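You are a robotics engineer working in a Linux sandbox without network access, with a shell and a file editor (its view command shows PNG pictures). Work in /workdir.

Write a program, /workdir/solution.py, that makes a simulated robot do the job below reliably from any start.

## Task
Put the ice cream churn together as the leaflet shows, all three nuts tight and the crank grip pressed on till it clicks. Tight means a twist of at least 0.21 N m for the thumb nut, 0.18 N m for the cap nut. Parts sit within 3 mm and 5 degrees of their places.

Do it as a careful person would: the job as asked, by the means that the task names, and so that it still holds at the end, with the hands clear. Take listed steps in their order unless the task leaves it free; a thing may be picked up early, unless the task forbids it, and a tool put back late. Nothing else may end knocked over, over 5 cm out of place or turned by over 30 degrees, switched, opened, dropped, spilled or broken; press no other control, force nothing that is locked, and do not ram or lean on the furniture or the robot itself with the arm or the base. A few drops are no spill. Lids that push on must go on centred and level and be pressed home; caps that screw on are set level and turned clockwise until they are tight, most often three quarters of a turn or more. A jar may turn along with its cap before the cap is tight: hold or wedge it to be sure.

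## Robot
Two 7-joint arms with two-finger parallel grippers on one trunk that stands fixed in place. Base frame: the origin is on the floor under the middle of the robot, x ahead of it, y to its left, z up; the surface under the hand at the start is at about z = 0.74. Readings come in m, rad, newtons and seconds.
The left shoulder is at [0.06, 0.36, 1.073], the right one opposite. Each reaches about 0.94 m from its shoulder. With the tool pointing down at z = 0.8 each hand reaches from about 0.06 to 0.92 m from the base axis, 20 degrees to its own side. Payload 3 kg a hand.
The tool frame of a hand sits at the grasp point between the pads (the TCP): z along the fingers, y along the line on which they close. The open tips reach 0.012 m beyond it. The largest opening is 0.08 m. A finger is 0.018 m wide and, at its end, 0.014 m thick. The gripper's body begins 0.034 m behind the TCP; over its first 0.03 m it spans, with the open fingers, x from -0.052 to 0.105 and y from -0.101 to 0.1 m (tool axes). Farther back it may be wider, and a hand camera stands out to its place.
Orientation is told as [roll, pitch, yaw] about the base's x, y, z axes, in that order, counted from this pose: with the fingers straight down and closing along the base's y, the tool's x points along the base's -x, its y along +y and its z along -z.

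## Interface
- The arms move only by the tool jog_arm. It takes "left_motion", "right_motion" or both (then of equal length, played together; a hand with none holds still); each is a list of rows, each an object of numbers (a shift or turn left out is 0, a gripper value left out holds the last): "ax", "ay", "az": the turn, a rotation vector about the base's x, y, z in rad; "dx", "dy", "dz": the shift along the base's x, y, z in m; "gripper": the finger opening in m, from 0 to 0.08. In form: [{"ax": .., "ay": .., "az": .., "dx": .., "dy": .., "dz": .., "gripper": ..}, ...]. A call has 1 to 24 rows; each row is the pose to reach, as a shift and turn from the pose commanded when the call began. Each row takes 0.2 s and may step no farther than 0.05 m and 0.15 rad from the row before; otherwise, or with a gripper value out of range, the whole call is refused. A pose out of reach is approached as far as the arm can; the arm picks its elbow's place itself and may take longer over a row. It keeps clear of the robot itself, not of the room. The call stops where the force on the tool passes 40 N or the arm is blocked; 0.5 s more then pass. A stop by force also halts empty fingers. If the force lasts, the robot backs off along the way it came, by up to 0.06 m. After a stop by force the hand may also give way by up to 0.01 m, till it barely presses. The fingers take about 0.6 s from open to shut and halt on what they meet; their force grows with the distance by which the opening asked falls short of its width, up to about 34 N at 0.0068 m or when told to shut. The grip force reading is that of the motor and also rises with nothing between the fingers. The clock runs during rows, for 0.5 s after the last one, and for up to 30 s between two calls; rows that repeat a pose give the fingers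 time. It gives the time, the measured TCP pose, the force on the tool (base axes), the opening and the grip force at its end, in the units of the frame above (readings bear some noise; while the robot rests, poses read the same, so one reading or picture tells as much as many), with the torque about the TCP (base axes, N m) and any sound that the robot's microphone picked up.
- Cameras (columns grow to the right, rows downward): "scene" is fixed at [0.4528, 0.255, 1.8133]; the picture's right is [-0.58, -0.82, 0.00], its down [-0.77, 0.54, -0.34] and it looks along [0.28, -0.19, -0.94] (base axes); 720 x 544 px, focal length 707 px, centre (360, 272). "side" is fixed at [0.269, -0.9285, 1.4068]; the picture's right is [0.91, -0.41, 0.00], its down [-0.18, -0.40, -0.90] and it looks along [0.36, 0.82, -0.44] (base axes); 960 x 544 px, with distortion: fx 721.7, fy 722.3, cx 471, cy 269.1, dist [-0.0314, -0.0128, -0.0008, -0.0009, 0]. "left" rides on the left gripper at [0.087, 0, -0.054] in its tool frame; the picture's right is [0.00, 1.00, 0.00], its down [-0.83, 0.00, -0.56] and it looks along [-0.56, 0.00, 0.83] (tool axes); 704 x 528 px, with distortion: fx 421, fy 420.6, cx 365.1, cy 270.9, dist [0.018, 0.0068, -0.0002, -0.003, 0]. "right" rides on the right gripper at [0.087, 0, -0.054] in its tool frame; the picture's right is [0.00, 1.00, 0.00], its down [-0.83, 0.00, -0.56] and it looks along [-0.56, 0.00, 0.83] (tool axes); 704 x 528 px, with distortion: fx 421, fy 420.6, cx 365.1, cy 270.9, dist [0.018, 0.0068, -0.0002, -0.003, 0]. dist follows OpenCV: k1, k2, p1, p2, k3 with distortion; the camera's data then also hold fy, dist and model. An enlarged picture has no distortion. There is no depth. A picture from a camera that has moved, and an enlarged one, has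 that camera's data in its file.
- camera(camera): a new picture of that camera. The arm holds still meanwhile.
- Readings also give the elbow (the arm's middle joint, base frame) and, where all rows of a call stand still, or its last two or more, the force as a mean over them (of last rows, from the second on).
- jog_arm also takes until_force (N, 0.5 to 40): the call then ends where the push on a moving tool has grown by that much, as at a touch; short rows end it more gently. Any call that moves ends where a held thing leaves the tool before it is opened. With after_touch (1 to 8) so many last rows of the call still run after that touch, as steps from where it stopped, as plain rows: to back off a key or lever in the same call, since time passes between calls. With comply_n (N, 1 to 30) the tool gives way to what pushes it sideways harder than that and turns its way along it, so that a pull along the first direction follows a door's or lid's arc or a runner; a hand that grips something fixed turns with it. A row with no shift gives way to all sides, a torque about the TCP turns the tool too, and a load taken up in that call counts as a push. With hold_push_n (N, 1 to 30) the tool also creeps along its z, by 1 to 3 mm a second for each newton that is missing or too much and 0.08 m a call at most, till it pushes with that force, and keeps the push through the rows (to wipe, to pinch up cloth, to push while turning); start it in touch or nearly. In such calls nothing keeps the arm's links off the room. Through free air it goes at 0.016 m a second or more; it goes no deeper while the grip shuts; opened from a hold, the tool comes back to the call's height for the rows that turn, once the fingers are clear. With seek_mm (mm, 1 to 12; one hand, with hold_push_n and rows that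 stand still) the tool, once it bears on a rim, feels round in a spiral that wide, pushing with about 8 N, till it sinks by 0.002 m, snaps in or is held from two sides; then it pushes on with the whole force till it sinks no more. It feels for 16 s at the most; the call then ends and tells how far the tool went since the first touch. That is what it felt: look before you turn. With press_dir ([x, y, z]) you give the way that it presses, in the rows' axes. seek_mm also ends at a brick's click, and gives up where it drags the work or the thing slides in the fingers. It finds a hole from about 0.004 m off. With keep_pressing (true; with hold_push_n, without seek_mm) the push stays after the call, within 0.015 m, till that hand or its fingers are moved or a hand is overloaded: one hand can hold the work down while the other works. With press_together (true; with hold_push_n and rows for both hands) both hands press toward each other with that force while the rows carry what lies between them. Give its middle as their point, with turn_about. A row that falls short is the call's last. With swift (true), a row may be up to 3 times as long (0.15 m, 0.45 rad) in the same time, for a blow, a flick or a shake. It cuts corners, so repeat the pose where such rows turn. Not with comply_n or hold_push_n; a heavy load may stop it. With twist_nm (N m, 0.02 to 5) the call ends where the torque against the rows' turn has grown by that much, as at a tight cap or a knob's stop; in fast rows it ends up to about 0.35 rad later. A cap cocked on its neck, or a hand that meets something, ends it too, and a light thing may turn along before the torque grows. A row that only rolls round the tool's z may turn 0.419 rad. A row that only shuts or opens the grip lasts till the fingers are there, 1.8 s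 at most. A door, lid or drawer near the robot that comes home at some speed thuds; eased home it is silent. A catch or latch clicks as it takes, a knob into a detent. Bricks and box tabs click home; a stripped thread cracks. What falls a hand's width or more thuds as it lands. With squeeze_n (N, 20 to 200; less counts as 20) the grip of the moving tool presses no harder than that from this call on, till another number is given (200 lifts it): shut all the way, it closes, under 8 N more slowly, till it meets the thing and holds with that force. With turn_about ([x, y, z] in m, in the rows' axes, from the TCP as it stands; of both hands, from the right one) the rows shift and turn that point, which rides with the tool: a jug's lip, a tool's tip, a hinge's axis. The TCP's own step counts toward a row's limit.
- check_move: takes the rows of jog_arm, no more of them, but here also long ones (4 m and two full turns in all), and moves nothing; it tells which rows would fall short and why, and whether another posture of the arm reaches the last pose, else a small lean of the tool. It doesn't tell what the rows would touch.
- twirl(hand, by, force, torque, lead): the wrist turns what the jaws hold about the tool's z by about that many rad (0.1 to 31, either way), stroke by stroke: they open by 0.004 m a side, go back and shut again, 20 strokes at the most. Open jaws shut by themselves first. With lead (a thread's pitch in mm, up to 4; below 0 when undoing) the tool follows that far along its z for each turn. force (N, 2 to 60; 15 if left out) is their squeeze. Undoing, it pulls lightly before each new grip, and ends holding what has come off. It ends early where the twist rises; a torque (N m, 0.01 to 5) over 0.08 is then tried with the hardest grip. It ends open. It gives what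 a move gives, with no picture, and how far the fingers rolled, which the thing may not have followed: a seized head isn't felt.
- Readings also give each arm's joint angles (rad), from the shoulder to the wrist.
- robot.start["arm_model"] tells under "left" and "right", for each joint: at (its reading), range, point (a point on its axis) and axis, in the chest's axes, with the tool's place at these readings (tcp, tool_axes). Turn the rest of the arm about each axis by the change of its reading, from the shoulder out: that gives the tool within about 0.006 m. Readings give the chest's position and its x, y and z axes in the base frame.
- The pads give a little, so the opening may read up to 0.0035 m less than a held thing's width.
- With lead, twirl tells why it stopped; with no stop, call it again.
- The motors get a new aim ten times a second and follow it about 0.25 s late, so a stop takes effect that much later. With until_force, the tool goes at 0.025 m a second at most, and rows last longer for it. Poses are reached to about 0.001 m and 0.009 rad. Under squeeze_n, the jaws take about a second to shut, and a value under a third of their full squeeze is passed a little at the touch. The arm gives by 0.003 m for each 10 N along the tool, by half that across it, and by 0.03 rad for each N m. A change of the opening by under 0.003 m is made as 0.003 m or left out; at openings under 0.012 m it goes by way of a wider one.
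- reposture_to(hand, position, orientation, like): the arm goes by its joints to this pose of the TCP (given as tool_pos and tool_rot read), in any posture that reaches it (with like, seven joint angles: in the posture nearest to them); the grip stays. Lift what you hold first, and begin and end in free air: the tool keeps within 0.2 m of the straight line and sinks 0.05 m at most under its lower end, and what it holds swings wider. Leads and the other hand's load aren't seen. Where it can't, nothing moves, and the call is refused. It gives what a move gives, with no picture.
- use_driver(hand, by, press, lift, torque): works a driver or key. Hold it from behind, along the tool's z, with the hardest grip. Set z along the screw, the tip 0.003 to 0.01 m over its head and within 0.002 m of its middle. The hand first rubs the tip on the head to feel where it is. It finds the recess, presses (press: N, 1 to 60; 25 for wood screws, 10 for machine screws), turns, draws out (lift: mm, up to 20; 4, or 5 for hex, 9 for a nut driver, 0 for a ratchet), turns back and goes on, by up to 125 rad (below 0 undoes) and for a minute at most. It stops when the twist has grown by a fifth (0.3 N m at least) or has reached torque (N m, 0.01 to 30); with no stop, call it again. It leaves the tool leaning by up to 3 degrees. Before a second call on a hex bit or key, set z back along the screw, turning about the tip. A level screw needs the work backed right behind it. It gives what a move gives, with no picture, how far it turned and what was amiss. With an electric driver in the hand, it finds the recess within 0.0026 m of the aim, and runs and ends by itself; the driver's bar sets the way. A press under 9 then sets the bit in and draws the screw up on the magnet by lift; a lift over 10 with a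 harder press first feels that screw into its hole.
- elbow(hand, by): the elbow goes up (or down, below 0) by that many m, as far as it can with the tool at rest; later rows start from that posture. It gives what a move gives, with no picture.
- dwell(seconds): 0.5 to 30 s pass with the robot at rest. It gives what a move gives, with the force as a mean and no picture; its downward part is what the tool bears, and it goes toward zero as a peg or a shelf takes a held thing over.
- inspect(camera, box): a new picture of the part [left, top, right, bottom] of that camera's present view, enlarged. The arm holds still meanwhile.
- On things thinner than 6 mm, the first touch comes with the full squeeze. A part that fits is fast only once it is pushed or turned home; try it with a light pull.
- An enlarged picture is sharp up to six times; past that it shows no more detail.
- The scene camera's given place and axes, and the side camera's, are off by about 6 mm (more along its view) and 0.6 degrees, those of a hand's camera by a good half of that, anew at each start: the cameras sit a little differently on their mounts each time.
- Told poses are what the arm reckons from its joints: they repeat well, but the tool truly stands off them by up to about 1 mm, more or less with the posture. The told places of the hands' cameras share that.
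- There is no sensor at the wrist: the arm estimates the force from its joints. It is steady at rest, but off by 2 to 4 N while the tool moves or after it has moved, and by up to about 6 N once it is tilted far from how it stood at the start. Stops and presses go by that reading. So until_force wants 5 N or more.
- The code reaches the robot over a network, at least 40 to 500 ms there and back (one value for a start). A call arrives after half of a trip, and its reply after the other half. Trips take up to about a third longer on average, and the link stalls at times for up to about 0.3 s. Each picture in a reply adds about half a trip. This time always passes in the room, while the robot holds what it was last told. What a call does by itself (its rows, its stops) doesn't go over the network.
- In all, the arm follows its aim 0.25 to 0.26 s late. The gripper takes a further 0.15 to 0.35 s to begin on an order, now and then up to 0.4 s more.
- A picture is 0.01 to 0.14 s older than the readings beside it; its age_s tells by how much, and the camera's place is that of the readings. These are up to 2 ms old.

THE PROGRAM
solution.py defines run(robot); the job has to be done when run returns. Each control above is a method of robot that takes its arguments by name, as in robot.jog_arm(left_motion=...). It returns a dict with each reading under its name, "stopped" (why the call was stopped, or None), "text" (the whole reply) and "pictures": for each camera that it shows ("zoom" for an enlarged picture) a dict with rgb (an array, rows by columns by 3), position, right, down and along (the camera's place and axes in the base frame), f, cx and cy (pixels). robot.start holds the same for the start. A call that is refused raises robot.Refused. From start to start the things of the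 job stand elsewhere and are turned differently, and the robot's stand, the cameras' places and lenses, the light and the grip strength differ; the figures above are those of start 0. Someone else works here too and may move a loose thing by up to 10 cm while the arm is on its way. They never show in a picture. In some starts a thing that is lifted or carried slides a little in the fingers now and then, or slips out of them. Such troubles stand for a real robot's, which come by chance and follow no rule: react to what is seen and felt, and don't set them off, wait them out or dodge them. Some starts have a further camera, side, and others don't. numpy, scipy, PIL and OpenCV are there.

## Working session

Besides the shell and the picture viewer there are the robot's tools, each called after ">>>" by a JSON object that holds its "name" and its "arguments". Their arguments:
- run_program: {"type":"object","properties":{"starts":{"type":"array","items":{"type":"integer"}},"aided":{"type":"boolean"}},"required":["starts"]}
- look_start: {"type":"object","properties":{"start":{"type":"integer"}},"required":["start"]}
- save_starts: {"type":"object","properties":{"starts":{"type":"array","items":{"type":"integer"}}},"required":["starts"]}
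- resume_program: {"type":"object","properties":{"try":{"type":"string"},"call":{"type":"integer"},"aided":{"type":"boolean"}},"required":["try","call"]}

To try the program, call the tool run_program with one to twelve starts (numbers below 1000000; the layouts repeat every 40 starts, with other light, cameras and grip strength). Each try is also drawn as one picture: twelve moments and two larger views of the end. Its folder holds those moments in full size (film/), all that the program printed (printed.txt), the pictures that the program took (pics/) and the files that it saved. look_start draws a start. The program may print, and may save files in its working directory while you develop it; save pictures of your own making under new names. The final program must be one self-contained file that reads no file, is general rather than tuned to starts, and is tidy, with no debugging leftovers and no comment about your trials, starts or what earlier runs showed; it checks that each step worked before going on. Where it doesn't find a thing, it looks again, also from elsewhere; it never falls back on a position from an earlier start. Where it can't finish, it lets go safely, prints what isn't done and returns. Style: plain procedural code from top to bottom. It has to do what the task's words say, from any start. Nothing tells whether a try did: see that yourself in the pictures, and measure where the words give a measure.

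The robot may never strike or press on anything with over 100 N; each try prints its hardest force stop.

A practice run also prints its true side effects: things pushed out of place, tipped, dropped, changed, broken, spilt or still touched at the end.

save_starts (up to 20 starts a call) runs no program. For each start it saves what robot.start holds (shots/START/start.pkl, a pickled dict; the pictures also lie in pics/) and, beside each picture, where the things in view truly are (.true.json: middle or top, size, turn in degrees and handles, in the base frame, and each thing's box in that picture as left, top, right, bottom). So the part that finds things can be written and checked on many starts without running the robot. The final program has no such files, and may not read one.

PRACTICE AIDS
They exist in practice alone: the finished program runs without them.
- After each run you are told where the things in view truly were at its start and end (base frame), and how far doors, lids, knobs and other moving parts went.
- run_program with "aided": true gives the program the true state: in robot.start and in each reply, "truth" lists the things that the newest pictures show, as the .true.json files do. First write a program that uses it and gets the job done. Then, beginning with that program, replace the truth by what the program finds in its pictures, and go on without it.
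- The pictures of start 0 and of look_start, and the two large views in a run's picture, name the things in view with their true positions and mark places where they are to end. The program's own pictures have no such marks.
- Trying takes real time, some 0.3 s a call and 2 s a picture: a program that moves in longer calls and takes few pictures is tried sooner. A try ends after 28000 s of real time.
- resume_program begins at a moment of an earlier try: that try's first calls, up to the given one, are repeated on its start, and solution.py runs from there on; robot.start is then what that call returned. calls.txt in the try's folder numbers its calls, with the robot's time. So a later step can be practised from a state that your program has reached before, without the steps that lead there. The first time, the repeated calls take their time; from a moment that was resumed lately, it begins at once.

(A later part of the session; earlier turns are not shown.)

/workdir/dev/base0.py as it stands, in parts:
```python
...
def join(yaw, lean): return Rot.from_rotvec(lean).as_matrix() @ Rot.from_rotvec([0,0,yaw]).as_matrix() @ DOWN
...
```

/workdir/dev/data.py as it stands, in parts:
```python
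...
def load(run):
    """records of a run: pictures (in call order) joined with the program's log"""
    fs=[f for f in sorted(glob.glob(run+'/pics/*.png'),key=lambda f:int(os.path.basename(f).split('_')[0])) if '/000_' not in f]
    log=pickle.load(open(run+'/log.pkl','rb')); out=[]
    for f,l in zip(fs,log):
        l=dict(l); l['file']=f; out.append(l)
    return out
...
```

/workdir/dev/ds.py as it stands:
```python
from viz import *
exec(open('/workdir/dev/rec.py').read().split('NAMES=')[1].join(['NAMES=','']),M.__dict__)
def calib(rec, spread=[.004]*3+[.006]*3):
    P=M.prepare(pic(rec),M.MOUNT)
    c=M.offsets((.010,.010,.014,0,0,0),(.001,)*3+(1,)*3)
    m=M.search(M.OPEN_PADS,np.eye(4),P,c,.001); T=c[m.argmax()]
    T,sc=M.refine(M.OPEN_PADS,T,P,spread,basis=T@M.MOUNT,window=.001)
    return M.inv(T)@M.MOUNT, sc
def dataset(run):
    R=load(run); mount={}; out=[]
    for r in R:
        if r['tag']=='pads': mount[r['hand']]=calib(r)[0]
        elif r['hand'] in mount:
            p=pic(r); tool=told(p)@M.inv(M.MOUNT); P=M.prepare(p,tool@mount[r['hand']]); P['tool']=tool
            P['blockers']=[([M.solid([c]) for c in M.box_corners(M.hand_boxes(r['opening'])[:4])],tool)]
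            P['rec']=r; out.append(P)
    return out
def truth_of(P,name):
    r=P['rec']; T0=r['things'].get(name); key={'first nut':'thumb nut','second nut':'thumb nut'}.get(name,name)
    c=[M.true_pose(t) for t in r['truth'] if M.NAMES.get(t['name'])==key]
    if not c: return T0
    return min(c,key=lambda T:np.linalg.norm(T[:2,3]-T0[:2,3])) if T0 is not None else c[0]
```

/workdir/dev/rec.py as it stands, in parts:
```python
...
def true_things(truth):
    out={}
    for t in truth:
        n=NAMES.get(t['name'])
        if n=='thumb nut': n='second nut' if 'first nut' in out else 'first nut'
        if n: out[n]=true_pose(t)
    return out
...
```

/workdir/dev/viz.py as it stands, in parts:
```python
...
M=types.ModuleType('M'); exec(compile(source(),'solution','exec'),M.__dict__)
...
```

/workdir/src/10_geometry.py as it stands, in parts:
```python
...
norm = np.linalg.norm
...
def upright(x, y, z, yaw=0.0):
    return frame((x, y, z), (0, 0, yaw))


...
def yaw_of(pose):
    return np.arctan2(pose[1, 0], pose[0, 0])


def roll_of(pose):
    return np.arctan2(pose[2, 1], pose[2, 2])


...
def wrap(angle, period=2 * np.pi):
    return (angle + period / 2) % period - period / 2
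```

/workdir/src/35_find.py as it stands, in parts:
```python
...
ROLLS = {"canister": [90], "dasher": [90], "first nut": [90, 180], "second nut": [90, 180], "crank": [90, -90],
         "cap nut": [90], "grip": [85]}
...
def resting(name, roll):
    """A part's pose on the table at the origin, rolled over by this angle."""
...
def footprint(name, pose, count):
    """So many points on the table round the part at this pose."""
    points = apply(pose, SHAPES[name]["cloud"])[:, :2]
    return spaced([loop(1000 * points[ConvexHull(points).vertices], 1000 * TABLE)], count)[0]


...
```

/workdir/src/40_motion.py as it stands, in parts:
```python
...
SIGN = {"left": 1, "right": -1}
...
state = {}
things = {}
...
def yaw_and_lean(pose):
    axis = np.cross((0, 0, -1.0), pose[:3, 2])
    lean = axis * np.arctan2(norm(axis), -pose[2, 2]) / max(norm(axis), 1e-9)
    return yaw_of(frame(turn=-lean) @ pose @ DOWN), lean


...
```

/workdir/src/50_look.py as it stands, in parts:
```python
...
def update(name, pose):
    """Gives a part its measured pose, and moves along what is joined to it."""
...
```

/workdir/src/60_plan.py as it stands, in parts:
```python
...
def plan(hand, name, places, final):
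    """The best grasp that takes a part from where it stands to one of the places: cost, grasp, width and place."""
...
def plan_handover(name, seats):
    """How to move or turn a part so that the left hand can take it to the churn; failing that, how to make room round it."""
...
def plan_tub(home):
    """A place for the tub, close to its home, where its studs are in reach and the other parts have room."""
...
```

```bash
cd /workdir && cat src/80*.py src/90*.py; cat dev/rec.py dev/fast.py dev/mk dev/test_plan.py dev/ov.py
```

```text
# ---------------------------------------------------------------- the steps of the leaflet

ANY_TURN = np.radians(np.arange(0, 360, 15))
EITHER_WAY = (0, np.pi)
FORK_START = (0.56, -0.1, 1.03)
CRANK_AT_FORK = FORK_HEADING + np.pi + 0.03


def seats_at(x, height, turns):
    return [upright(x, 0, height, turn) for turn in turns]


def on_axis(height):
    """Where the dasher's shaft passes this height above the table."""
    return apply(things["dasher"], (0, 0, TABLE + height - things["dasher"][2, 3]))


def centred(pose, point):
    return shifted(pose, *(point[:2] - pose[:2, 3]))


def assume_home(name, point, height):
    things[name] = upright(*point[:2], TABLE + height, yaw_of(things[name]))


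def confirm(name):
    """Looks whether a part that has been let go sits where it is taken to be, and counts it to the churn if so."""
    rise("left")
    pose, score = locate(name, things[name], look_at("left", name), 0.004, 0.55 if "nut" in name else 0.1)
    note("confirm", name, score, pose, off=pose[:3, 3] - things[name][:3, 3])  #D
    if score < 0.3 or norm(pose[:3, 3] - things[name][:3, 3]) > 0.0035:
        raise RuntimeError("the %s does not sit in its place" % name)
    things[name] = pose
    state["seated"].append(name)


def place_tub():
    """Finds all parts, and draws the tub a little way over the table where the arms need that."""
    if not survey(list(LOOKS)):
        raise RuntimeError("not to be seen: " + ", ".join(name for name in LOOKS if name not in things))
    for _ in range(4):
        measure_churn()
        place = plan_tub(state.setdefault("tub at first", things["tub"]))
        if norm(place - things["tub"]) < 0.008:
            return
        if not pick("left", "tub", [place], False):
            raise RuntimeError("the left hand cannot get at the tub")
        lower("left", place @ inv(state["held"]["left"][1]), 0.003, 25)
        release("left")
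        assume_home("tub", things["tub"][:3, 3], 0)
        rise("left", 0.08)
    raise RuntimeError("the tub could not be brought within reach")


def seat_canister():
    seats = seats_at(0, 0.014, ANY_TURN)
    if fetch("canister", seats):
        slide_on(hold_over("canister", seats, 0.105), 0.014)
        release("left")
    assume_home("canister", things["tub"][:3, 3], 0.014)
    confirm("canister")


def seat_dasher():
    seats = seats_at(0, 0.018, EITHER_WAY)
    if fetch("dasher", seats):
        slide_on(centred(hold_over("dasher", seats, 0.115), things["canister"][:3, 3]), 0.012, PROBES[:7])
        release("left")
        rise("left")
        assume_home("dasher", things["canister"][:3, 3], 0.018)
    if not measure_shaft("left", 0.09):
        raise RuntimeError("the dasher does not stand in the canister")
    state["seated"].append("dasher")


def seat_lid():
    seats = seats_at(0, 0.1075, ANY_TURN)
    if fetch("lid", seats):
        place = centred(hold_over("lid", seats, 0.08), things["canister"][:3, 3])
        measure_shaft("left", 0.03)
        slide_on(centred(shifted(place, dz=0.028), on_axis(0.16)), 0.0145)
        target = place @ inv(state["held"]["left"][1])
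        settle("left", shifted(target, dz=0.012))
        lower("left", shifted(target, dz=-0.004), 0.0012, 12)
        release("left")
    for name, height in (("lid", 0.1075), ("dasher", 0.018)):
        assume_home(name, things["canister"][:3, 3], height)
    home = touch_top("lid", 0.025, 0.02)
    lowest = min(press(force) for force in (15, 22, 29))
    rise("left", 0.012)
    grip("left", 0.05)
    if lowest > home + 0.0015:
        raise RuntimeError("the lid does not go home")
    confirm("lid")


def seat_bridge():
    seats = seats_at(0, 0.136, EITHER_WAY)
    if fetch("bridge", seats):
        turns = [upright(0, 0, 0, turn) for turn in (0.012, -0.012)]
        slide_on(hold_over("bridge", seats, 0.052), 0.026, PROBES[:7] + turns)
        release("left")
    assume_home("bridge", things["tub"][:3, 3], 0.136)
    confirm("bridge")


def twist():
    """Turns the nut between the jaws on in small steps; gives the twist that it bore, read as it is let go."""
    turns = np.arange(-5, 6) * np.pi / 3
    turn = turns[abs(wrist_turn("left", tool("left")) + turns - 1.0).argmin()]
    move("left", tool("left") @ frame(turn=(0, 0, -turn - 0.08)))
    jog("left", [{"az": -0.04}, {"az": -0.08}, {"az": -0.08}])
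    free, opening = reading("left", "wrist_torque")[2], reading("left", "opening")
    jog("left", [{"gripper": 0.0}], squeeze_n=200)
    for _ in range(30):
        jog("left", [{"az": -0.04}] * 2)
        if reading("left", "wrist_torque")[2] - free > 0.33:
            break
    borne = reading("left", "wrist_torque")[2]
    grip("left", opening)
    note("twist", free, borne, reading("left", "wrist_torque")[2], steps=_ + 1)  #D
    return min(borne - free, borne - reading("left", "wrist_torque")[2] + 0.03)


def screw_down(name, height):
    """Runs a nut that is set on its thread down to this height, and tightens it."""
    if "left" not in state["held"]:
        target = hand_pose(*apply(things[name], (0, 0, 0.017)), wrap(yaw_of(things[name]), np.pi / 3))
        travel("left", shifted(target, dz=0.04), 0.044)
        lower("left", target)
    state["held"].pop("left", None)
    lowest = TABLE + height + 0.015
    for _ in range(9):
        if tool("left")[2, 3] < lowest:
            rise("left", lowest - tool("left")[2, 3])
        reply = send("twirl", hand="left", by=25, force=15, torque=0.3, lead=1)
        note("twirl", name, tool("left")[:3, 3], reply["stopped"])  #D
        if reply["stopped"] and twist() > 0.27:
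            things[name] = upright(*tool("left")[:2, 3], TABLE + height, yaw_and_lean(tool("left"))[0])
            return
    raise RuntimeError("the %s does not come tight" % name)


def seat_thumb_nut(name, x):
    seats = seats_at(x, 0.148, ANY_TURN)
    if fetch(name, seats):
        place = hold_over(name, seats, 0.034)
        stud = things["tub"] @ upright(x, 0, 0)
        picture = seen_past(look("left", apply(stud, STUD["cloud"])), "tub")
        pose, score = fit(STUD, stud, picture, (0.003, 0.003, 0, 0, 0, 0), 0.0005)
        note("stud", name, score, pose[:3, 3], off=pose[:3, 3] - stud[:3, 3])  #D
        slide_on(centred(shifted(place, dz=0.006), (pose if score > 0.4 else stud)[:3, 3]), 0.008)
    screw_down(name, 0.148)
    confirm(name)


def swing(centre, angle):
    """Takes the left hand round the upright axis through this point."""
    pivot, count = frame(centre), int(abs(angle) / 0.04) + 1
    follow("left", [pivot @ upright(0, 0, 0, angle * (index + 1) / count) @ inv(pivot) @ tool("left") for index in range(count)])


def measure_crank():
    """Measures which way the crank points; it may droop until the cap nut is tight."""
    spread = (0.001, 0.001, 0.001, 0.03, 0.1, 0.1)
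    picture = seen_past(look_at("left", "crank"), "crank", "dasher")
    pose, score = fit(SHAPES["crank"], things["crank"], picture, (0.001, 0.001, 0, 0, 0.2, 0.25), spread=spread)
    if score < 0.5:
        picture = seen_past(look("left"), "crank", "dasher", "grip")
        guesses = [upright(*on_axis(0.1495), turn) for turn in np.radians(np.arange(0, 360, 24))]
        fits = [fit(SHAPES["crank"], guess, picture, (0.002, 0.002, 0, 0, 0.2, 0.25), spread=spread) for guess in guesses]
        pose, score = max(fits + [(pose, score + 0.05)], key=lambda fit: fit[1])
    note("crank", "crank", score, pose)  #D
    if score < 0.4:
        raise RuntimeError("the crank is not to be seen on the shaft")
    things["crank"] = pose


def turn_crank(yaw, tolerance):
    """Turns the crank by its pin, or by the grip on that, until it points this way."""
    height = 0.0475 if "grip" in state["seated"] else 0.03
    for _ in range(6):
        travel("left", hand_pose(*apply(things["crank"], (PIN_X, 0, 0.1)), FORK_HEADING), 0.044)
        measure_crank()
        angle = wrap(yaw - yaw_of(things["crank"]))
        note("turn", np.degrees(angle))  #D
        if abs(angle) < tolerance:
            return
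        angle = np.clip(angle, -1.2, 1.2)
        target = hand_pose(*apply(things["crank"], (PIN_X, 0, height)), wrap(yaw_of(things["crank"]) + angle / 2, np.pi) - angle / 2)
        travel("left", shifted(target, dz=0.04))
        if lower("left", target) > 0.003:
            raise RuntimeError("the fingers met something on their way to the crank")
        grip("left", 0)
        swing(things["crank"][:3, 3], angle)
        grip("left", 0.044)
        rise("left")
        things["crank"] = upright(*things["crank"][:3, 3], yaw_of(things["crank"]) + angle)
        if "grip" in state["seated"]:
            things["grip"] = things["crank"] @ upright(PIN_X, 0, 0.0105)
    raise RuntimeError("the crank does not stay as it is turned")


def seat_crank():
    seats = seats_at(0, 0.1495, [-np.pi / 2])
    if fetch("crank", seats):
        place = hold_over("crank", seats, 0.042)
        measure_shaft("left", 0.025)
        place = centred(place, on_axis(0.16)) @ upright(0, 0, 0, wrap(yaw_of(things["dasher"]) - yaw_of(place), np.pi / 2))
        slide_on(place, 0.0095, [upright(0, 0, 0, turn) for turn in (0, 0.12, -0.12, 0.24, -0.24)] + PROBES[1:7])
        crank = tool("left") @ state["held"]["left"][1]
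        rise("left", 0.001)
        swing(crank[:3, 3], wrap(CRANK_AT_FORK - yaw_of(crank)))
        release("left")
        rise("left")
    measure_crank()
    if not on_seat("crank", seats[0]) or things["crank"][2, 3] > TABLE + 0.154:
        raise RuntimeError("the crank does not sit on the square of the shaft")
    state["seated"].append("crank")


def straight(hand, target, step=0.04, **options):
    """Moves the tool along a line, turning it the shortest way."""
    start = tool(hand)
    shift, turn = target[:3, 3] - start[:3, 3], turn_of(target @ inv(start))
    count = int(max(norm(shift) / step, norm(turn) / 0.12)) + 1
    shares = (np.arange(count) + 1) / count
    return follow(hand, [shifted(frame(start[:3, 3], turn * share) @ frame(turn=turn_of(start)), *shift * share)
                         for share in shares], **options)


def fork_crank():
    """Sets the fingers of the right hand on either side of the crank, so that it cannot turn along with the nut."""
    park("right")
    travel("right", hand_pose(0.54, -0.26, 1.03), 0.048)
    send("reposture_to", hand="right", position=FORK_START, orientation=[0, -np.pi / 2 - 0.03, FORK_HEADING],
         like=[1.45, 1.15, -0.9, 1.55, -2.3, 0.65, -2.9])
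    state["forked"] = True
    churn = centred(things["tub"], on_axis(0.16))
    straight("right", fork_pose(churn, 0.15))
    straight("right", fork_pose(churn, 0.11), 0.02)
    for _ in range(3):
        straight("right", fork_pose(churn, 0.06), 0.003, until_force=8)
    if norm(tool("right")[:3, 3] - fork_pose(churn, 0.06)[:3, 3]) > 0.004:
        raise RuntimeError("the right hand cannot get at the crank")
    grip("right", 0.034)


def unfork():
    if state["forked"]:
        grip("right", 0.048)
        if tool("right")[2, 3] < 0.95:
            straight("right", backed(tool("right"), 0.09), 0.015)
        straight("right", shifted(tool("right"), *(FORK_START - tool("right")[:3, 3])))
        send("reposture_to", hand="right", position=[0.54, -0.3, 1.03], orientation=[0, 0, 0], like=[0.1, 0, 0, 2.2, 0, 0.9, 0.1])
        state["forked"] = False


def seat_cap_nut():
    seats = seats_at(0, 0.161, ANY_TURN)
    if "left" not in state["held"]:
        turn_crank(CRANK_AT_FORK, 0.14)
    if fetch("cap nut", seats):
        place = hold_over("cap nut", seats, 0.03)
        measure_shaft("left", 0.025)
        slide_on(centred(shifted(place, dz=0.006), on_axis(0.17)), 0.004)
    fork_crank()
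    screw_down("cap nut", 0.161)
    unfork()
    things["crank"] = upright(*things["cap nut"][:2, 3], TABLE + 0.1495, CRANK_AT_FORK - 0.15)
    confirm("cap nut")


def seat_grip():
    if "left" not in state["held"]:
        turn_crank(yaw_of(things["tub"]) - np.pi / 2, 0.6)
    pin = inv(things["tub"]) @ things["crank"] @ upright(PIN_X, 0, 0)
    seats = [upright(*pin[:2, 3], 0.16, turn) for turn in ANY_TURN]
    if fetch("grip", seats):
        place = hold_over("grip", seats, 0.046)
        measure_crank()
        state["heard"] = ""
        slide_on(centred(shifted(place, dz=0.002), apply(things["crank"], (PIN_X, 0, 0.03))), 0.0245)
        release("left")
    assume_home("grip", things["grip"][:3, 3], 0.16)
    touch_top("grip", 0.046, 0)
    for force in (14, 21, 28, 34):
        if "snap" not in state["heard"]:
            press(force)
    rise("left", 0.012)
    grip("left", 0.044)
    if "snap" not in state["heard"]:
        raise RuntimeError("the grip does not click home")
    confirm("grip")


def square_crank():
    """Sets the crank square to the bridge, toward the robot."""
    measure_churn()
    turn_crank(yaw_of(things["tub"]) - np.pi / 2, 0.025)


STEPS = [
    ("place the tub", None, place_tub),
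    ("seat the canister", "canister", seat_canister),
    ("seat the dasher", "dasher", seat_dasher),
    ("press on the lid", "lid", seat_lid),
    ("lay on the bridge", "bridge", seat_bridge),
    ("tighten the first thumb nut", "first nut", lambda: seat_thumb_nut("first nut", STUD_X)),
    ("tighten the second thumb nut", "second nut", lambda: seat_thumb_nut("second nut", -STUD_X)),
    ("put on the crank", "crank", seat_crank),
    ("tighten the cap nut", "cap nut", seat_cap_nut),
    ("press on the grip", "grip", seat_grip),
    ("set the crank square", None, square_crank),
]
MOST_SETBACKS = 6


def recover(name):
    """Frees the hands after a setback. The part in work stays in the left hand for one more try, or is searched anew."""
    unfork()
    state["failed poses"] += [state["aim"]] if state["aim"] is not None else []
    state.update({"aim": None, "empty spots": []})
    for hand in SIGN:
        check_hold(hand)
        if hand not in state["held"]:
            if tool(hand)[2, 3] < 0.99:
                grip(hand, max(reading(hand, "opening"), 0.044))
                rise(hand)
        elif hand == "right" or state["held"][hand][0] != name or state["setbacks"] % 2 == 0:
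            put_down(hand, state["spot"])
    if name and "left" not in state["held"]:
        things.pop(name, None)


def run(robot):
    state.update({"robot": robot, "readings": robot.start, "mount": {hand: MOUNT for hand in SIGN}, "back": 0.9,
                  "held": {}, "seated": [], "forked": False, "heard": "",
                  "setbacks": 0, "aim": None, "failed poses": [], "empty spots": []})
    steps = list(STEPS)
    while steps and state["setbacks"] < MOST_SETBACKS:
        title, name, step = steps[0]
        note("== " + title)  #D
        try:
            if state["setbacks"]:
                recover(name)
            step()
            steps.pop(0)
            state.update({"setbacks": 0, "failed poses": [], "empty spots": []})
        except Exception as setback:
            print("Setback while trying to %s: %s" % (title, setback))
            on_setback(setback)  #D
            state["setbacks"] += 1
    for _ in range(2):
        try:
            if steps:
                recover(None)
            park("left")
            park("right")
            break
        except Exception as setback:
            print("Setback while clearing the hands: %s" % setback)
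    print("Not done: " + "; ".join(title for title, _, _ in steps) if steps else "The churn is put together.")

# ---- dev recorder
import pickle as _pk, traceback as _tb
LOG=[]
_send=send
def send(control, **a):
    r=_send(control, **a)
    if r.get('pictures') and control in ('inspect','camera'):
        h=a['camera']; rd=state['readings']
        LOG.append(dict(tag=state.get('tag'),hand=h,truth=r.get('truth'),opening=rd.get(h+'_opening'),mount=state.get('mount',{}).get(h),
                        things={k:v.copy() for k,v in things.items()},held=dict(state.get('held',{})),time=rd['time'],call=state.get('calls',0)+1))
    state['calls']=state.get('calls',0)+1
    if r.get('stopped') and 'as much as was asked' not in r['stopped']: print('  [stop]',state['calls'],r['stopped'])
    for l in r['text'].split('\n'):
        if 'out of reach' in l or 'heard' in l: print('  [text]',state['calls'],l[:160])
    return r
NAMES={'churn tub':'tub','churn canister':'canister','dasher':'dasher','canister lid':'lid','churn bridge':'bridge','churn crank':'crank','thumb nut':'thumb nut','cap nut':'cap nut','crank grip':'grip','dasher stand':'stand'}
def true_pose(t):
    T=upright(t['centre'][0],t['centre'][1],t['foot_top_z'][0],np.radians(t['yaw']))
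    if NAMES[t['name']] in ('thumb nut','cap nut'): return T@upright(0,0,0,np.radians(30))
    return T@frame((-.026,0,0)) if NAMES[t['name']]=='crank' else T
def true_things(truth):
    out={}
    for t in truth:
        n=NAMES.get(t['name'])
        if n=='thumb nut': n='second nut' if 'first nut' in out else 'first nut'
        if n: out[n]=true_pose(t)
    return out
def _f(v):
    if isinstance(v,np.ndarray) and v.shape==(4,4): return '[%.1f %.1f %.1f y%.1f t%.1f]'%(*v[:3,3]*1000,np.degrees(yaw_of(v)),np.degrees(np.arccos(min(1,abs(v[2,2])))))
    if isinstance(v,np.ndarray): return '('+' '.join('%.1f'%(x*1000) for x in v)+')'
    if isinstance(v,(float,np.floating)): return '%.4f'%v if abs(v)<.1 else '%.2f'%v
    return str(v)
def note(*a,**k):
    tr=''
    T=[v for v in a if isinstance(v,np.ndarray) and v.shape==(4,4)]
    if T and LOG and LOG[-1]['truth']:
        key={'first nut':'thumb nut','second nut':'thumb nut'}.get(a[1],a[1])
        c=[true_pose(t) for t in LOG[-1]['truth'] if NAMES.get(t['name'])==key]
        if c:
            c=min(c,key=lambda P:norm(P[:3,3]-T[0][:3,3])); per=np.radians(LOOKS[a[1]][2]) if a[1] in LOOKS else 0
            tr=' ERR'+_f(T[0][:3,3]-c[:3,3])+(' %.1f'%np.degrees(wrap(yaw_of(T[0])-yaw_of(c),per)) if per else '')
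    if LOG: LOG[-1].setdefault('notes',[]).append((a,k))
    print('%d t%.0f'%(state.get('calls',0),state['readings']['time']),*map(_f,a),*['%s=%s'%(n,_f(v)) for n,v in k.items()],tr,flush=True)
def dump():
    _pk.dump(LOG,open("log.pkl","wb")); print(" "*1200); print("END",len(state["seated"]),"seated"); print(" "*1200)
def on_setback(e):
    if not isinstance(e,RuntimeError): _tb.print_exc(file=__import__('sys').stdout)
    if 'slipped' in str(e):
        print('  EVENT',str(e),'left',_f(tool('left')),'right',_f(tool('right')),'tub',_f(things['tub']))
        state['show truth']=str(e).split(' slipped')[0][4:]
_send2=send
def send(control, **a):
    r=_send2(control, **a)
    n=state.get('show truth')
    if n and r.get('truth') and control=='inspect':
        key={'first nut':'thumb nut','second nut':'thumb nut'}.get(n,n)
        for t in r['truth']:
            if NAMES.get(t['name'])==key: print('  EVENT truth',n,t['centre'],'yaw',t['yaw'],'tilt',t['tilt'],t['foot_top_z']); state['show truth']=None
    return r
_run=run
def run(robot):
    try: _run(robot)
    finally: dump()
def screw_down(name, height):
    if 'left' in state['held']: release("left")
def fork_crank(): pass
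_confirm=confirm
def confirm(name):
    if 'nut' in name: rise('left'); state['seated'].append(name)
    else: _confirm(name)
STEPS.pop()
#!/bin/bash
# dev/mk [extra.py]: builds solution.py with the logging; dev/mk final: without
cd /workdir
if [ "$1" = final ]; then cat src/*.py | grep -v '#D$' > solution.py
else cat src/*.py dev/rec.py $1 > solution.py; fi
python3 -c "compile(open('/workdir/solution.py').read(),'s','exec')" && wc -l solution.py
import sys,time,json,glob; sys.path.insert(0,'/workdir/dev')
from ds import *
M.note=lambda *a,**k:None
def layout(s):
    T={}
    for f in glob.glob(f'/workdir/shots/{s}/pics/*.true.json'):
        for t in json.load(open(f))['things']: T[(t['name'],tuple(t['centre']))]=t
    return M.true_things(list(T.values()))
def setup(s):
    M.things.clear(); M.things.update(layout(s)); M.things['stand']=M.upright(*M.things['dasher'][:2,3],.74)
    M.state.update(held={},seated=[],readings={h+k:v for h in('left','right') for k,v in(('_tool_pos',[.47,.42*M.SIGN[h],1.03]),('_tool_rot',[0,0,0]),('_opening',.08))})
    M.state['back']=max(.9,max(M.apply(T,M.SHAPES[n]['footprint'])[:,0].max() for n,T in M.things.items() if n!='stand')+.02)
ANY=np.radians(np.arange(0,360,15))
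def show(p,name):
    c,g,w,pl=p; yaw,lean=M.yaw_and_lean(M.things[name]@g)
    return '%.1f(l%.2f x%d)'%(c,np.linalg.norm(lean),g[0,3]*1000 if name in('bridge','crank') else 0)
if __name__=='__main__':
  for s in map(int,sys.argv[1:]):
    setup(s); out=[]; t0=time.time(); U=M.upright; tub=M.things['tub']
    new=M.plan_tub(tub); d=(new-tub)[:2,3]*1000; txt='tub %d,%d %.0fs '%(*d.round(),time.time()-t0)
    if d.any():
        p=M.plan('left','tub',[new],False); txt+=show(p,'tub') if p else 'NONE'
    out.append(txt); M.things['tub']=tub=new
    for name,seats in (('canister',[U(0,0,.014,a) for a in ANY]),('dasher',[U(0,0,.018,a) for a in (0,np.pi)]),('lid',[U(0,0,.1075,a) for a in ANY]),('bridge',[U(0,0,.136,a) for a in (0,np.pi)]),
        ('first nut',[U(-.096,0,.148,a) for a in ANY]),('second nut',[U(.096,0,.148,a) for a in ANY]),('crank',[U(0,0,.1495,-np.pi/2)]),('cap nut',[U(0,0,.161,a) for a in ANY]),('grip',[U(0,-.0547,.16,a) for a in ANY])):
        pl=[tub@a for a in seats]; p=M.plan('left',name,pl,True); txt=name[:6]+' '
        for k in range(4):
            if p is not None: break
            try:
                h,n,spot=M.plan_handover(name); q=M.plan(h,n,[spot],False); txt+=h[0].upper()+(n[:4] if n!=name else '')+show(q,n)+'>%d,%d '%tuple(spot[:2,3]*1000); M.things[n]=spot; p=M.plan('left',name,pl,True)
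            except RuntimeError as e: txt+='FAIL '; break
        out.append(txt+(show(p,name) if p else 'NONE')); M.things[name]=p[3] if p else pl[0]; M.state['seated'].append(name)
    print(s,'%.0fs'%(time.time()-t0),' | '.join(out).replace('(l0.00 x0)','').replace(' x0',''),flush=True)
"""dev/ov.py run cols width call...: overlays of the noted poses on the pictures of these calls"""
import sys; sys.path.insert(0,'/workdir/dev')
from ds import *
def picture(r):
    p=pic(r); tool=told(p)@M.inv(M.MOUNT); P=M.prepare(p,tool@r['mount']); P['tool']=tool; P['rec']=r
    P['blockers']=[([M.solid([c]) for c in M.box_corners(M.hand_boxes(r['opening'])[:4])],tool)]
    M.things.clear(); M.things.update(r['things'])
    for h,(n,G) in r['held'].items():
        if h==r['hand']: M.things[n]=tool@G
    return P
def records(run):
    run=glob.glob('/workdir/runs/'+run+'*')[0] if not run.startswith('/') else run
    return {r['call']:r for r in load(run)}
if __name__=='__main__':
    ims=[];tags=[]
    for a in sys.argv[3:]:
        if 'start' in a: R=records(a); run=a; continue
        r=R[int(a)]; P=picture(r); items=[]; tag=run[4:]+':'+a
        for n,k in r.get('notes',[]):
            T=[v for v in n if isinstance(v,np.ndarray) and v.shape==(4,4)]
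            if T and n[0] in ('held','track','close','confirm','crank','shaft','stud'):
                items.append((M.SHAFT if n[0]=='shaft' else M.STUD if n[0]=='stud' else M.SHAPES[n[1]],T[0])); tag+=' %s %s %.2f'%n[:3]; name=n[1]
        if items: P=M.seen_past(P,name,*(['tub'] if 'stud' in tag else []))
        ims.append(draw(P,items)); tags.append(tag)
    sheet(ims,int(sys.argv[1]),int(sys.argv[2]),tags=tags)
```

```bash
cd /workdir && cat dev/ds.py && cat > dev/test_plan.py <<'E'
import sys,time,json,glob; sys.path.insert(0,'/workdir/dev')
from ds import *
M.note=lambda *a,**k:None
def layout(s):
    T={}
    for f in glob.glob(f'/workdir/shots/{s}/pics/*.true.json'):
        for t in json.load(open(f))['things']: T[(t['name'],tuple(t['centre']))]=t
    return M.true_things(list(T.values()))
def setup(s):
    M.things.clear(); M.things.update(layout(s)); M.things['stand']=M.upright(*M.things['dasher'][:2,3],.74)
    M.state.update(held={},seated=[],readings={h+k:v for h in('left','right') for k,v in(('_tool_pos',[.47,.42*M.SIGN[h],1.03]),('_tool_rot',[0,0,0]),('_opening',.08))})
    M.state.update({"failed poses":[],"empty spots":[],"setbacks":0})
    M.state['back']=max(.9,max(M.footprint(n,T,16)[:,0].max() for n,T in M.things.items() if n!='stand')+.02)
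ANY=np.radians(np.arange(0,360,15)); U=M.upright
def show(p,name):
    c,g,w,pl=p; yaw,lean=M.yaw_and_lean(M.things[name]@g)
    return '%.1f(l%.2f x%d)'%(c,np.linalg.norm(lean),g[0,3]*1000 if name in('bridge','crank') else 0)
SEATS=(('canister',[U(0,0,.014,a) for a in ANY]),('dasher',[U(0,0,.018,a) for a in (0,np.pi)]),('lid',[U(0,0,.1075,a) for a in ANY]),('bridge',[U(0,0,.136,a) for a in (0,np.pi)]),
        ('first nut',[U(.096,0,.148,a) for a in ANY]),('second nut',[U(-.096,0,.148,a) for a in ANY]),('crank',[U(0,0,.1495,-np.pi/2)]),('cap nut',[U(0,0,.161,a) for a in ANY]),('grip',[U(0,-.0547,.16,a) for a in ANY]))
def do(name,seats):
    pl=[M.things['tub']@a for a in seats]; p=M.plan('left',name,pl,True); txt=name[:6]+' '
    for k in range(6):
        if p is not None: break
        try:
            h,n,spot=M.plan_handover(name,pl); q=M.plan(h,n,[spot],False); txt+=h[0].upper()+(n[:4] if n!=name else '')+(show(q,n) if q else 'NOPLAN')+'>%d,%d r%d '%(*spot[:2,3]*1000,np.degrees(M.roll_of(spot)))
            roll=min(np.radians([0]+M.ROLLS.get(n,[])),key=lambda r:abs(M.wrap(r-M.roll_of(spot))))
            M.things[n]=U(*spot[:2,3],0,M.yaw_of(spot))@M.resting(n,roll); p=M.plan('left',name,pl,True)
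        except RuntimeError as e: txt+='FAIL '; break
    txt+=(show(p,name) if p else 'NONE'); M.things[name]=p[3] if p else pl[0]; M.state['seated'].append(name)
    return txt
def tub():
    t0=time.time(); tub=M.things['tub']
    new=M.plan_tub(tub); d=(new-tub)[:2,3]*1000; txt='tub %d,%d %.0fs '%(*d.round(),time.time()-t0)
    if d.any():
        p=M.plan('left','tub',[new],False); txt+=show(p,'tub') if p else 'NONE'
    M.things['tub']=new
    return txt
if __name__=='__main__':
  for s in map(int,sys.argv[1:]):
    setup(s); t0=time.time(); out=[tub()]
    for name,seats in SEATS: out.append(do(name,seats))
    print(s,'%.0fs'%(time.time()-t0),' | '.join(out).replace('(l0.00 x0)','').replace(' x0','').replace(' r0',''),flush=True)
E
ls shots; (timeout 500 python3 dev/test_plan.py 0 1 2 3 4 5 > /tmp/p1.txt 2>&1 & timeout 500 python3 dev/test_plan.py 6 7 8 9 10 11 > /tmp/p2.txt 2>&1; wait); cat /tmp/p1.txt /tmp/p2.txt
```

```text
from viz import *
exec(open('/workdir/dev/rec.py').read().split('NAMES=')[1].join(['NAMES=','']),M.__dict__)
def calib(rec, spread=[.004]*3+[.006]*3):
    P=M.prepare(pic(rec),M.MOUNT)
    c=M.offsets((.010,.010,.014,0,0,0),(.001,)*3+(1,)*3)
    m=M.search(M.OPEN_PADS,np.eye(4),P,c,.001); T=c[m.argmax()]
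    T,sc=M.refine(M.OPEN_PADS,T,P,spread,basis=T@M.MOUNT,window=.001)
    return M.inv(T)@M.MOUNT, sc
def dataset(run):
    R=load(run); mount={}; out=[]
    for r in R:
        if r['tag']=='pads': mount[r['hand']]=calib(r)[0]
        elif r['hand'] in mount:
            p=pic(r); tool=told(p)@M.inv(M.MOUNT); P=M.prepare(p,tool@mount[r['hand']]); P['tool']=tool
            P['blockers']=[([M.solid([c]) for c in M.box_corners(M.hand_boxes(r['opening'])[:4])],tool)]
            P['rec']=r; out.append(P)
    return out
def truth_of(P,name):
    r=P['rec']; T0=r['things'].get(name); key={'first nut':'thumb nut','second nut':'thumb nut'}.get(name,name)
    c=[M.true_pose(t) for t in r['truth'] if M.NAMES.get(t['name'])==key]
    if not c: return T0
    return min(c,key=lambda T:np.linalg.norm(T[:2,3]-T0[:2,3])) if T0 is not None else c[0]
0
1
10
11
12
13
14
15
16
17
18
19
2
20
21
22
23
3
4
5
6
7
8
9
0 23s tub -10,10 2s 0.8 | canist -0.2 | dasher 0.1 | lid -0.0 | bridge R1.8(l0.15 x10)>620,-219 1.3(l0.00 x40) | first  0.7 | second 0.6 | crank R3.0(l0.45 x54)>640,-39 0.4 | cap nu R0.2>640,-139 0.5 | grip 0.3
1 14s tub 0,0 2s  | canist -0.3 | dasher 0.1 | lid 0.6(l0.15) | bridge 0.7(l0.00 x-20) | first  0.5 | second R-0.3>640,-139 -0.1 | crank R2.9(l0.45 x54)>700,-39 0.4 | cap nu R0.2>680,-99 0.4 | grip R0.2>680,-99 0.0
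2 14s tub 0,0 2s  | canist -0.3 | dasher 0.0 | lid -0.4 | bridge 1.5(l0.00 x-60) | first  0.1 | second R-0.3>660,-119 -0.0 | crank R2.5(l0.30 x54)>680,-79 0.4 | cap nu R0.2>700,-59 0.2 | grip R-0.0>680,-99 0.0
3 14s tub 0,20 3s 1.8(l0.15) | canist 0.1 | dasher 0.1 | lid -0.4 | bridge 1.5(l0.00 x-60) | first  R0.7(l0.30)>720,0 0.3 | second 0.1 | crank R2.7(l0.45 x54)>720,-19 0.5 | cap nu R0.6(l0.30)>660,-99 0.1 | grip R-0.3>640,-139 -0.2
4 12s tub 0,60 4s 2.1(l0.15) | canist -0.3 | dasher 0.7(l0.15) | lid -0.4 | bridge 3.0(l0.15 x-60) | first  1.4 | second 0.1 | crank R2.7(l0.15 x54)>700,-59 0.6 | cap nu 0.1 | grip R-0.3>680,-99 0.0
5 13s tub -10,0 2s 0.6 | canist -0.3 | dasher 0.1 | lid -0.4 | bridge 0.6 | first  0.8 | second 0.0 | crank R2.8(l0.30 x54)>700,-39 0.4 | cap nu R0.3(l0.15)>680,-99 0.4 | grip R-0.3>660,-119 -0.1
6 16s tub 0,0 3s  | canist -0.2 | dasher 0.1 | lid 0.0 | bridge 3.0(l0.15 x-50) | first  0.2 | second R0.1>600,-179 0.3 | crank R1.7(l0.00 x54)>680,-59 0.4 | cap nu R0.8(l0.15)>680,-79 0.1 | grip R-0.3>660,-119 -0.1
7 13s tub 0,0 2s  | canist -0.3 | dasher 0.0 | lid -0.4 | bridge 0.6(l0.00 x-40) | first  -0.3 | second 0.3 | crank R4.0(l0.60 x54)>680,-79 0.5 | cap nu R0.1>680,-99 0.4 | grip R0.7(l0.30)>680,-99 0.0
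8 11s tub 0,0 2s  | canist -0.2 | dasher 0.4 | lid -0.4 | bridge 0.4(l0.00 x-30) | first  1.2 | second 0.0 | crank R3.5(l0.60 x54)>680,-59 0.4 | cap nu R1.2(l0.30)>700,-39 0.4 | grip R-0.3>620,-159 -0.2
9 12s tub -10,40 2s 1.9(l0.30) | canist -0.4 | dasher 0.1 | lid -0.4 | bridge 1.2(l0.15 x-10) | first  0.3 | second R0.3>660,-119 0.4 | crank R2.5(l0.30 x54)>700,-19 0.6 | cap nu 0.6 | grip R-0.3>640,-139 -0.1
10 13s tub 0,0 2s  | canist -0.1 | dasher 0.4(l0.15) | lid -0.4 | bridge 1.6(l0.00 x-60) | first  -0.1 | second R0.1>640,-139 0.2 | crank R4.0(l0.60 x54)>680,-59 0.4 | cap nu R0.1>700,-59 0.2 | grip R0.4>680,-99 0.0
11 13s tub -20,20 2s 1.0 | canist 0.0 | dasher 0.2 | lid -0.4 | bridge 0.6(l0.00 x-40) | first  0.7 | second R0.5(l0.15)>620,-159 0.3 | crank R2.3(l0.15 x54)>680,-79 0.5 | cap nu R0.1>700,-59 0.2 | grip R-0.3>640,-139 -0.2
```

```bash
cd /workdir; (timeout 500 python3 dev/test_plan.py 12 13 14 15 16 17 > /tmp/p1.txt 2>&1 & timeout 500 python3 dev/test_plan.py 18 19 20 21 22 23 > /tmp/p2.txt 2>&1; wait); cat /tmp/p1.txt /tmp/p2.txt | cut -c1-330; dev/mk dev/fast.py; python3 -m pyflakes solution.py 2>&1 | head
```

```text
12 18s tub 0,0 3s  | canist -0.3 | dasher 0.1 | lid -0.4 | bridge -0.0(l0.00 x-10) | first  -0.3 | second R0.5(l0.15)>600,-179 0.2 | crank R1.9(l0.00 x54)>660,-99 0.5 | cap nu R0.4(l0.15)>680,-99 0.5 | grip R-0.3>640,-139 -0.1
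13 19s tub 30,30 6s 1.7(l0.15) | canist -0.3 | dasher 0.1 | lid -0.4 | bridge 1.9(l0.00 x-60) | first  0.1 | second 0.0 | crank R1.8(l0.00 x54)>680,-79 0.4 | cap nu R0.0>720,-39 0.4 | grip R0.7(l0.30)>720,-39 0.3
14 19s tub 30,20 7s 1.7(l0.30) | canist -0.2 | dasher 0.4(l0.15) | lid -0.4 | bridge 1.2(l0.00 x-40) | first  1.1 | second R0.3>660,-119 0.3 | crank R0.4>680,-79 0.0 | cap nu R0.0>700,-59 0.2 | grip -0.0
15 20s tub 20,20 6s 0.8 | canist 0.1 | dasher 0.3(l0.15) | lid -0.4 | bridge 1.2(l0.00 x-40) | first  0.0 | second 0.4 | crank R1.2>720,-19 0.4 | cap nu R0.2>680,-99 0.4 | grip R-0.3>620,-159 -0.2
16 17s tub -10,0 2s 0.6 | canist 0.0 | dasher 0.2 | lid -0.4 | bridge 1.2(l0.00 x-50) | first  0.7 | second R0.0>620,-159 -0.2 | crank R4.1(l0.75 x54)>680,-79 0.3 | cap nu R1.1(l0.15)>700,-59 0.2 | grip R-0.3>680,-99 0.0
17 17s tub 0,0 2s  | canist -0.3 | dasher 0.1 | lid -0.4 | bridge 1.9(l0.15 x-50) | first  0.0 | second R0.1>600,-179 0.2 | crank R1.4>680,-79 0.5 | cap nu R0.2>680,-99 0.1 | grip R0.0>640,-139 0.2
18 18s tub 0,0 3s  | canist -0.4 | dasher 0.0 | lid -0.4 | bridge 1.3(l0.00 x-60) | first  0.3 | second -0.3 | crank R2.8(l0.45 x54)>660,-99 0.3 | cap nu R0.4(l0.15)>680,-79 0.2 | grip R0.2>700,-59 0.0
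19 12s tub 0,0 2s  | canist -0.3 | dasher 0.3 | lid -0.4 | bridge 0.9(l0.00 x-40) | first  0.8 | second 1.7 | crank R2.9(l0.45 x54)>700,-39 0.6 | cap nu 0.2 | grip R-0.3>660,-119 -0.1
20 31s tub -40,10 4s 0.6 | canist -0.3 | dasher 1.0(l0.45) | lid -0.1 | bridge R2.1(l0.15 x20)>720,-59 0.8 | first  -0.3 | second R0.4(l0.15)>620,-159 0.3 | crank R3.2(l0.45 x54)>620,-159 0.5 | cap nu 0.1 | grip R-0.3>680,-99 0.0
21 15s tub -20,20 3s 1.1 | canist 0.0 | dasher 0.4(l0.15) | lid -0.4 | bridge 1.1(l0.00 x-40) | first  0.6 | second 0.3 | crank R2.4(l0.30 x54)>700,-39 0.3 | cap nu R0.2>700,-59 0.1 | grip R-0.3>640,-139 -0.2
22 19s tub 10,40 7s 1.0 | canist -0.3 | dasher 0.2 | lid -0.4 | bridge 0.5(l0.00 x-40) | first  0.1 | second 0.4 | crank R3.8(l0.60 x54)>700,-19 0.3 | cap nu R0.0>680,-99 0.4 | grip R-0.3>640,-139 -0.1
23 12s tub -10,0 2s 0.6 | canist -0.3 | dasher 0.0 | lid -0.4 | bridge 0.5(l0.00 x-10) | first  0.7 | second 0.7 | crank R2.4(l0.30 x54)>700,-59 0.5 | cap nu R0.1>700,-59 -0.1 | grip R-0.3>620,-159 -0.2
1662 solution.py
python3.13: No module named pyflakes
```

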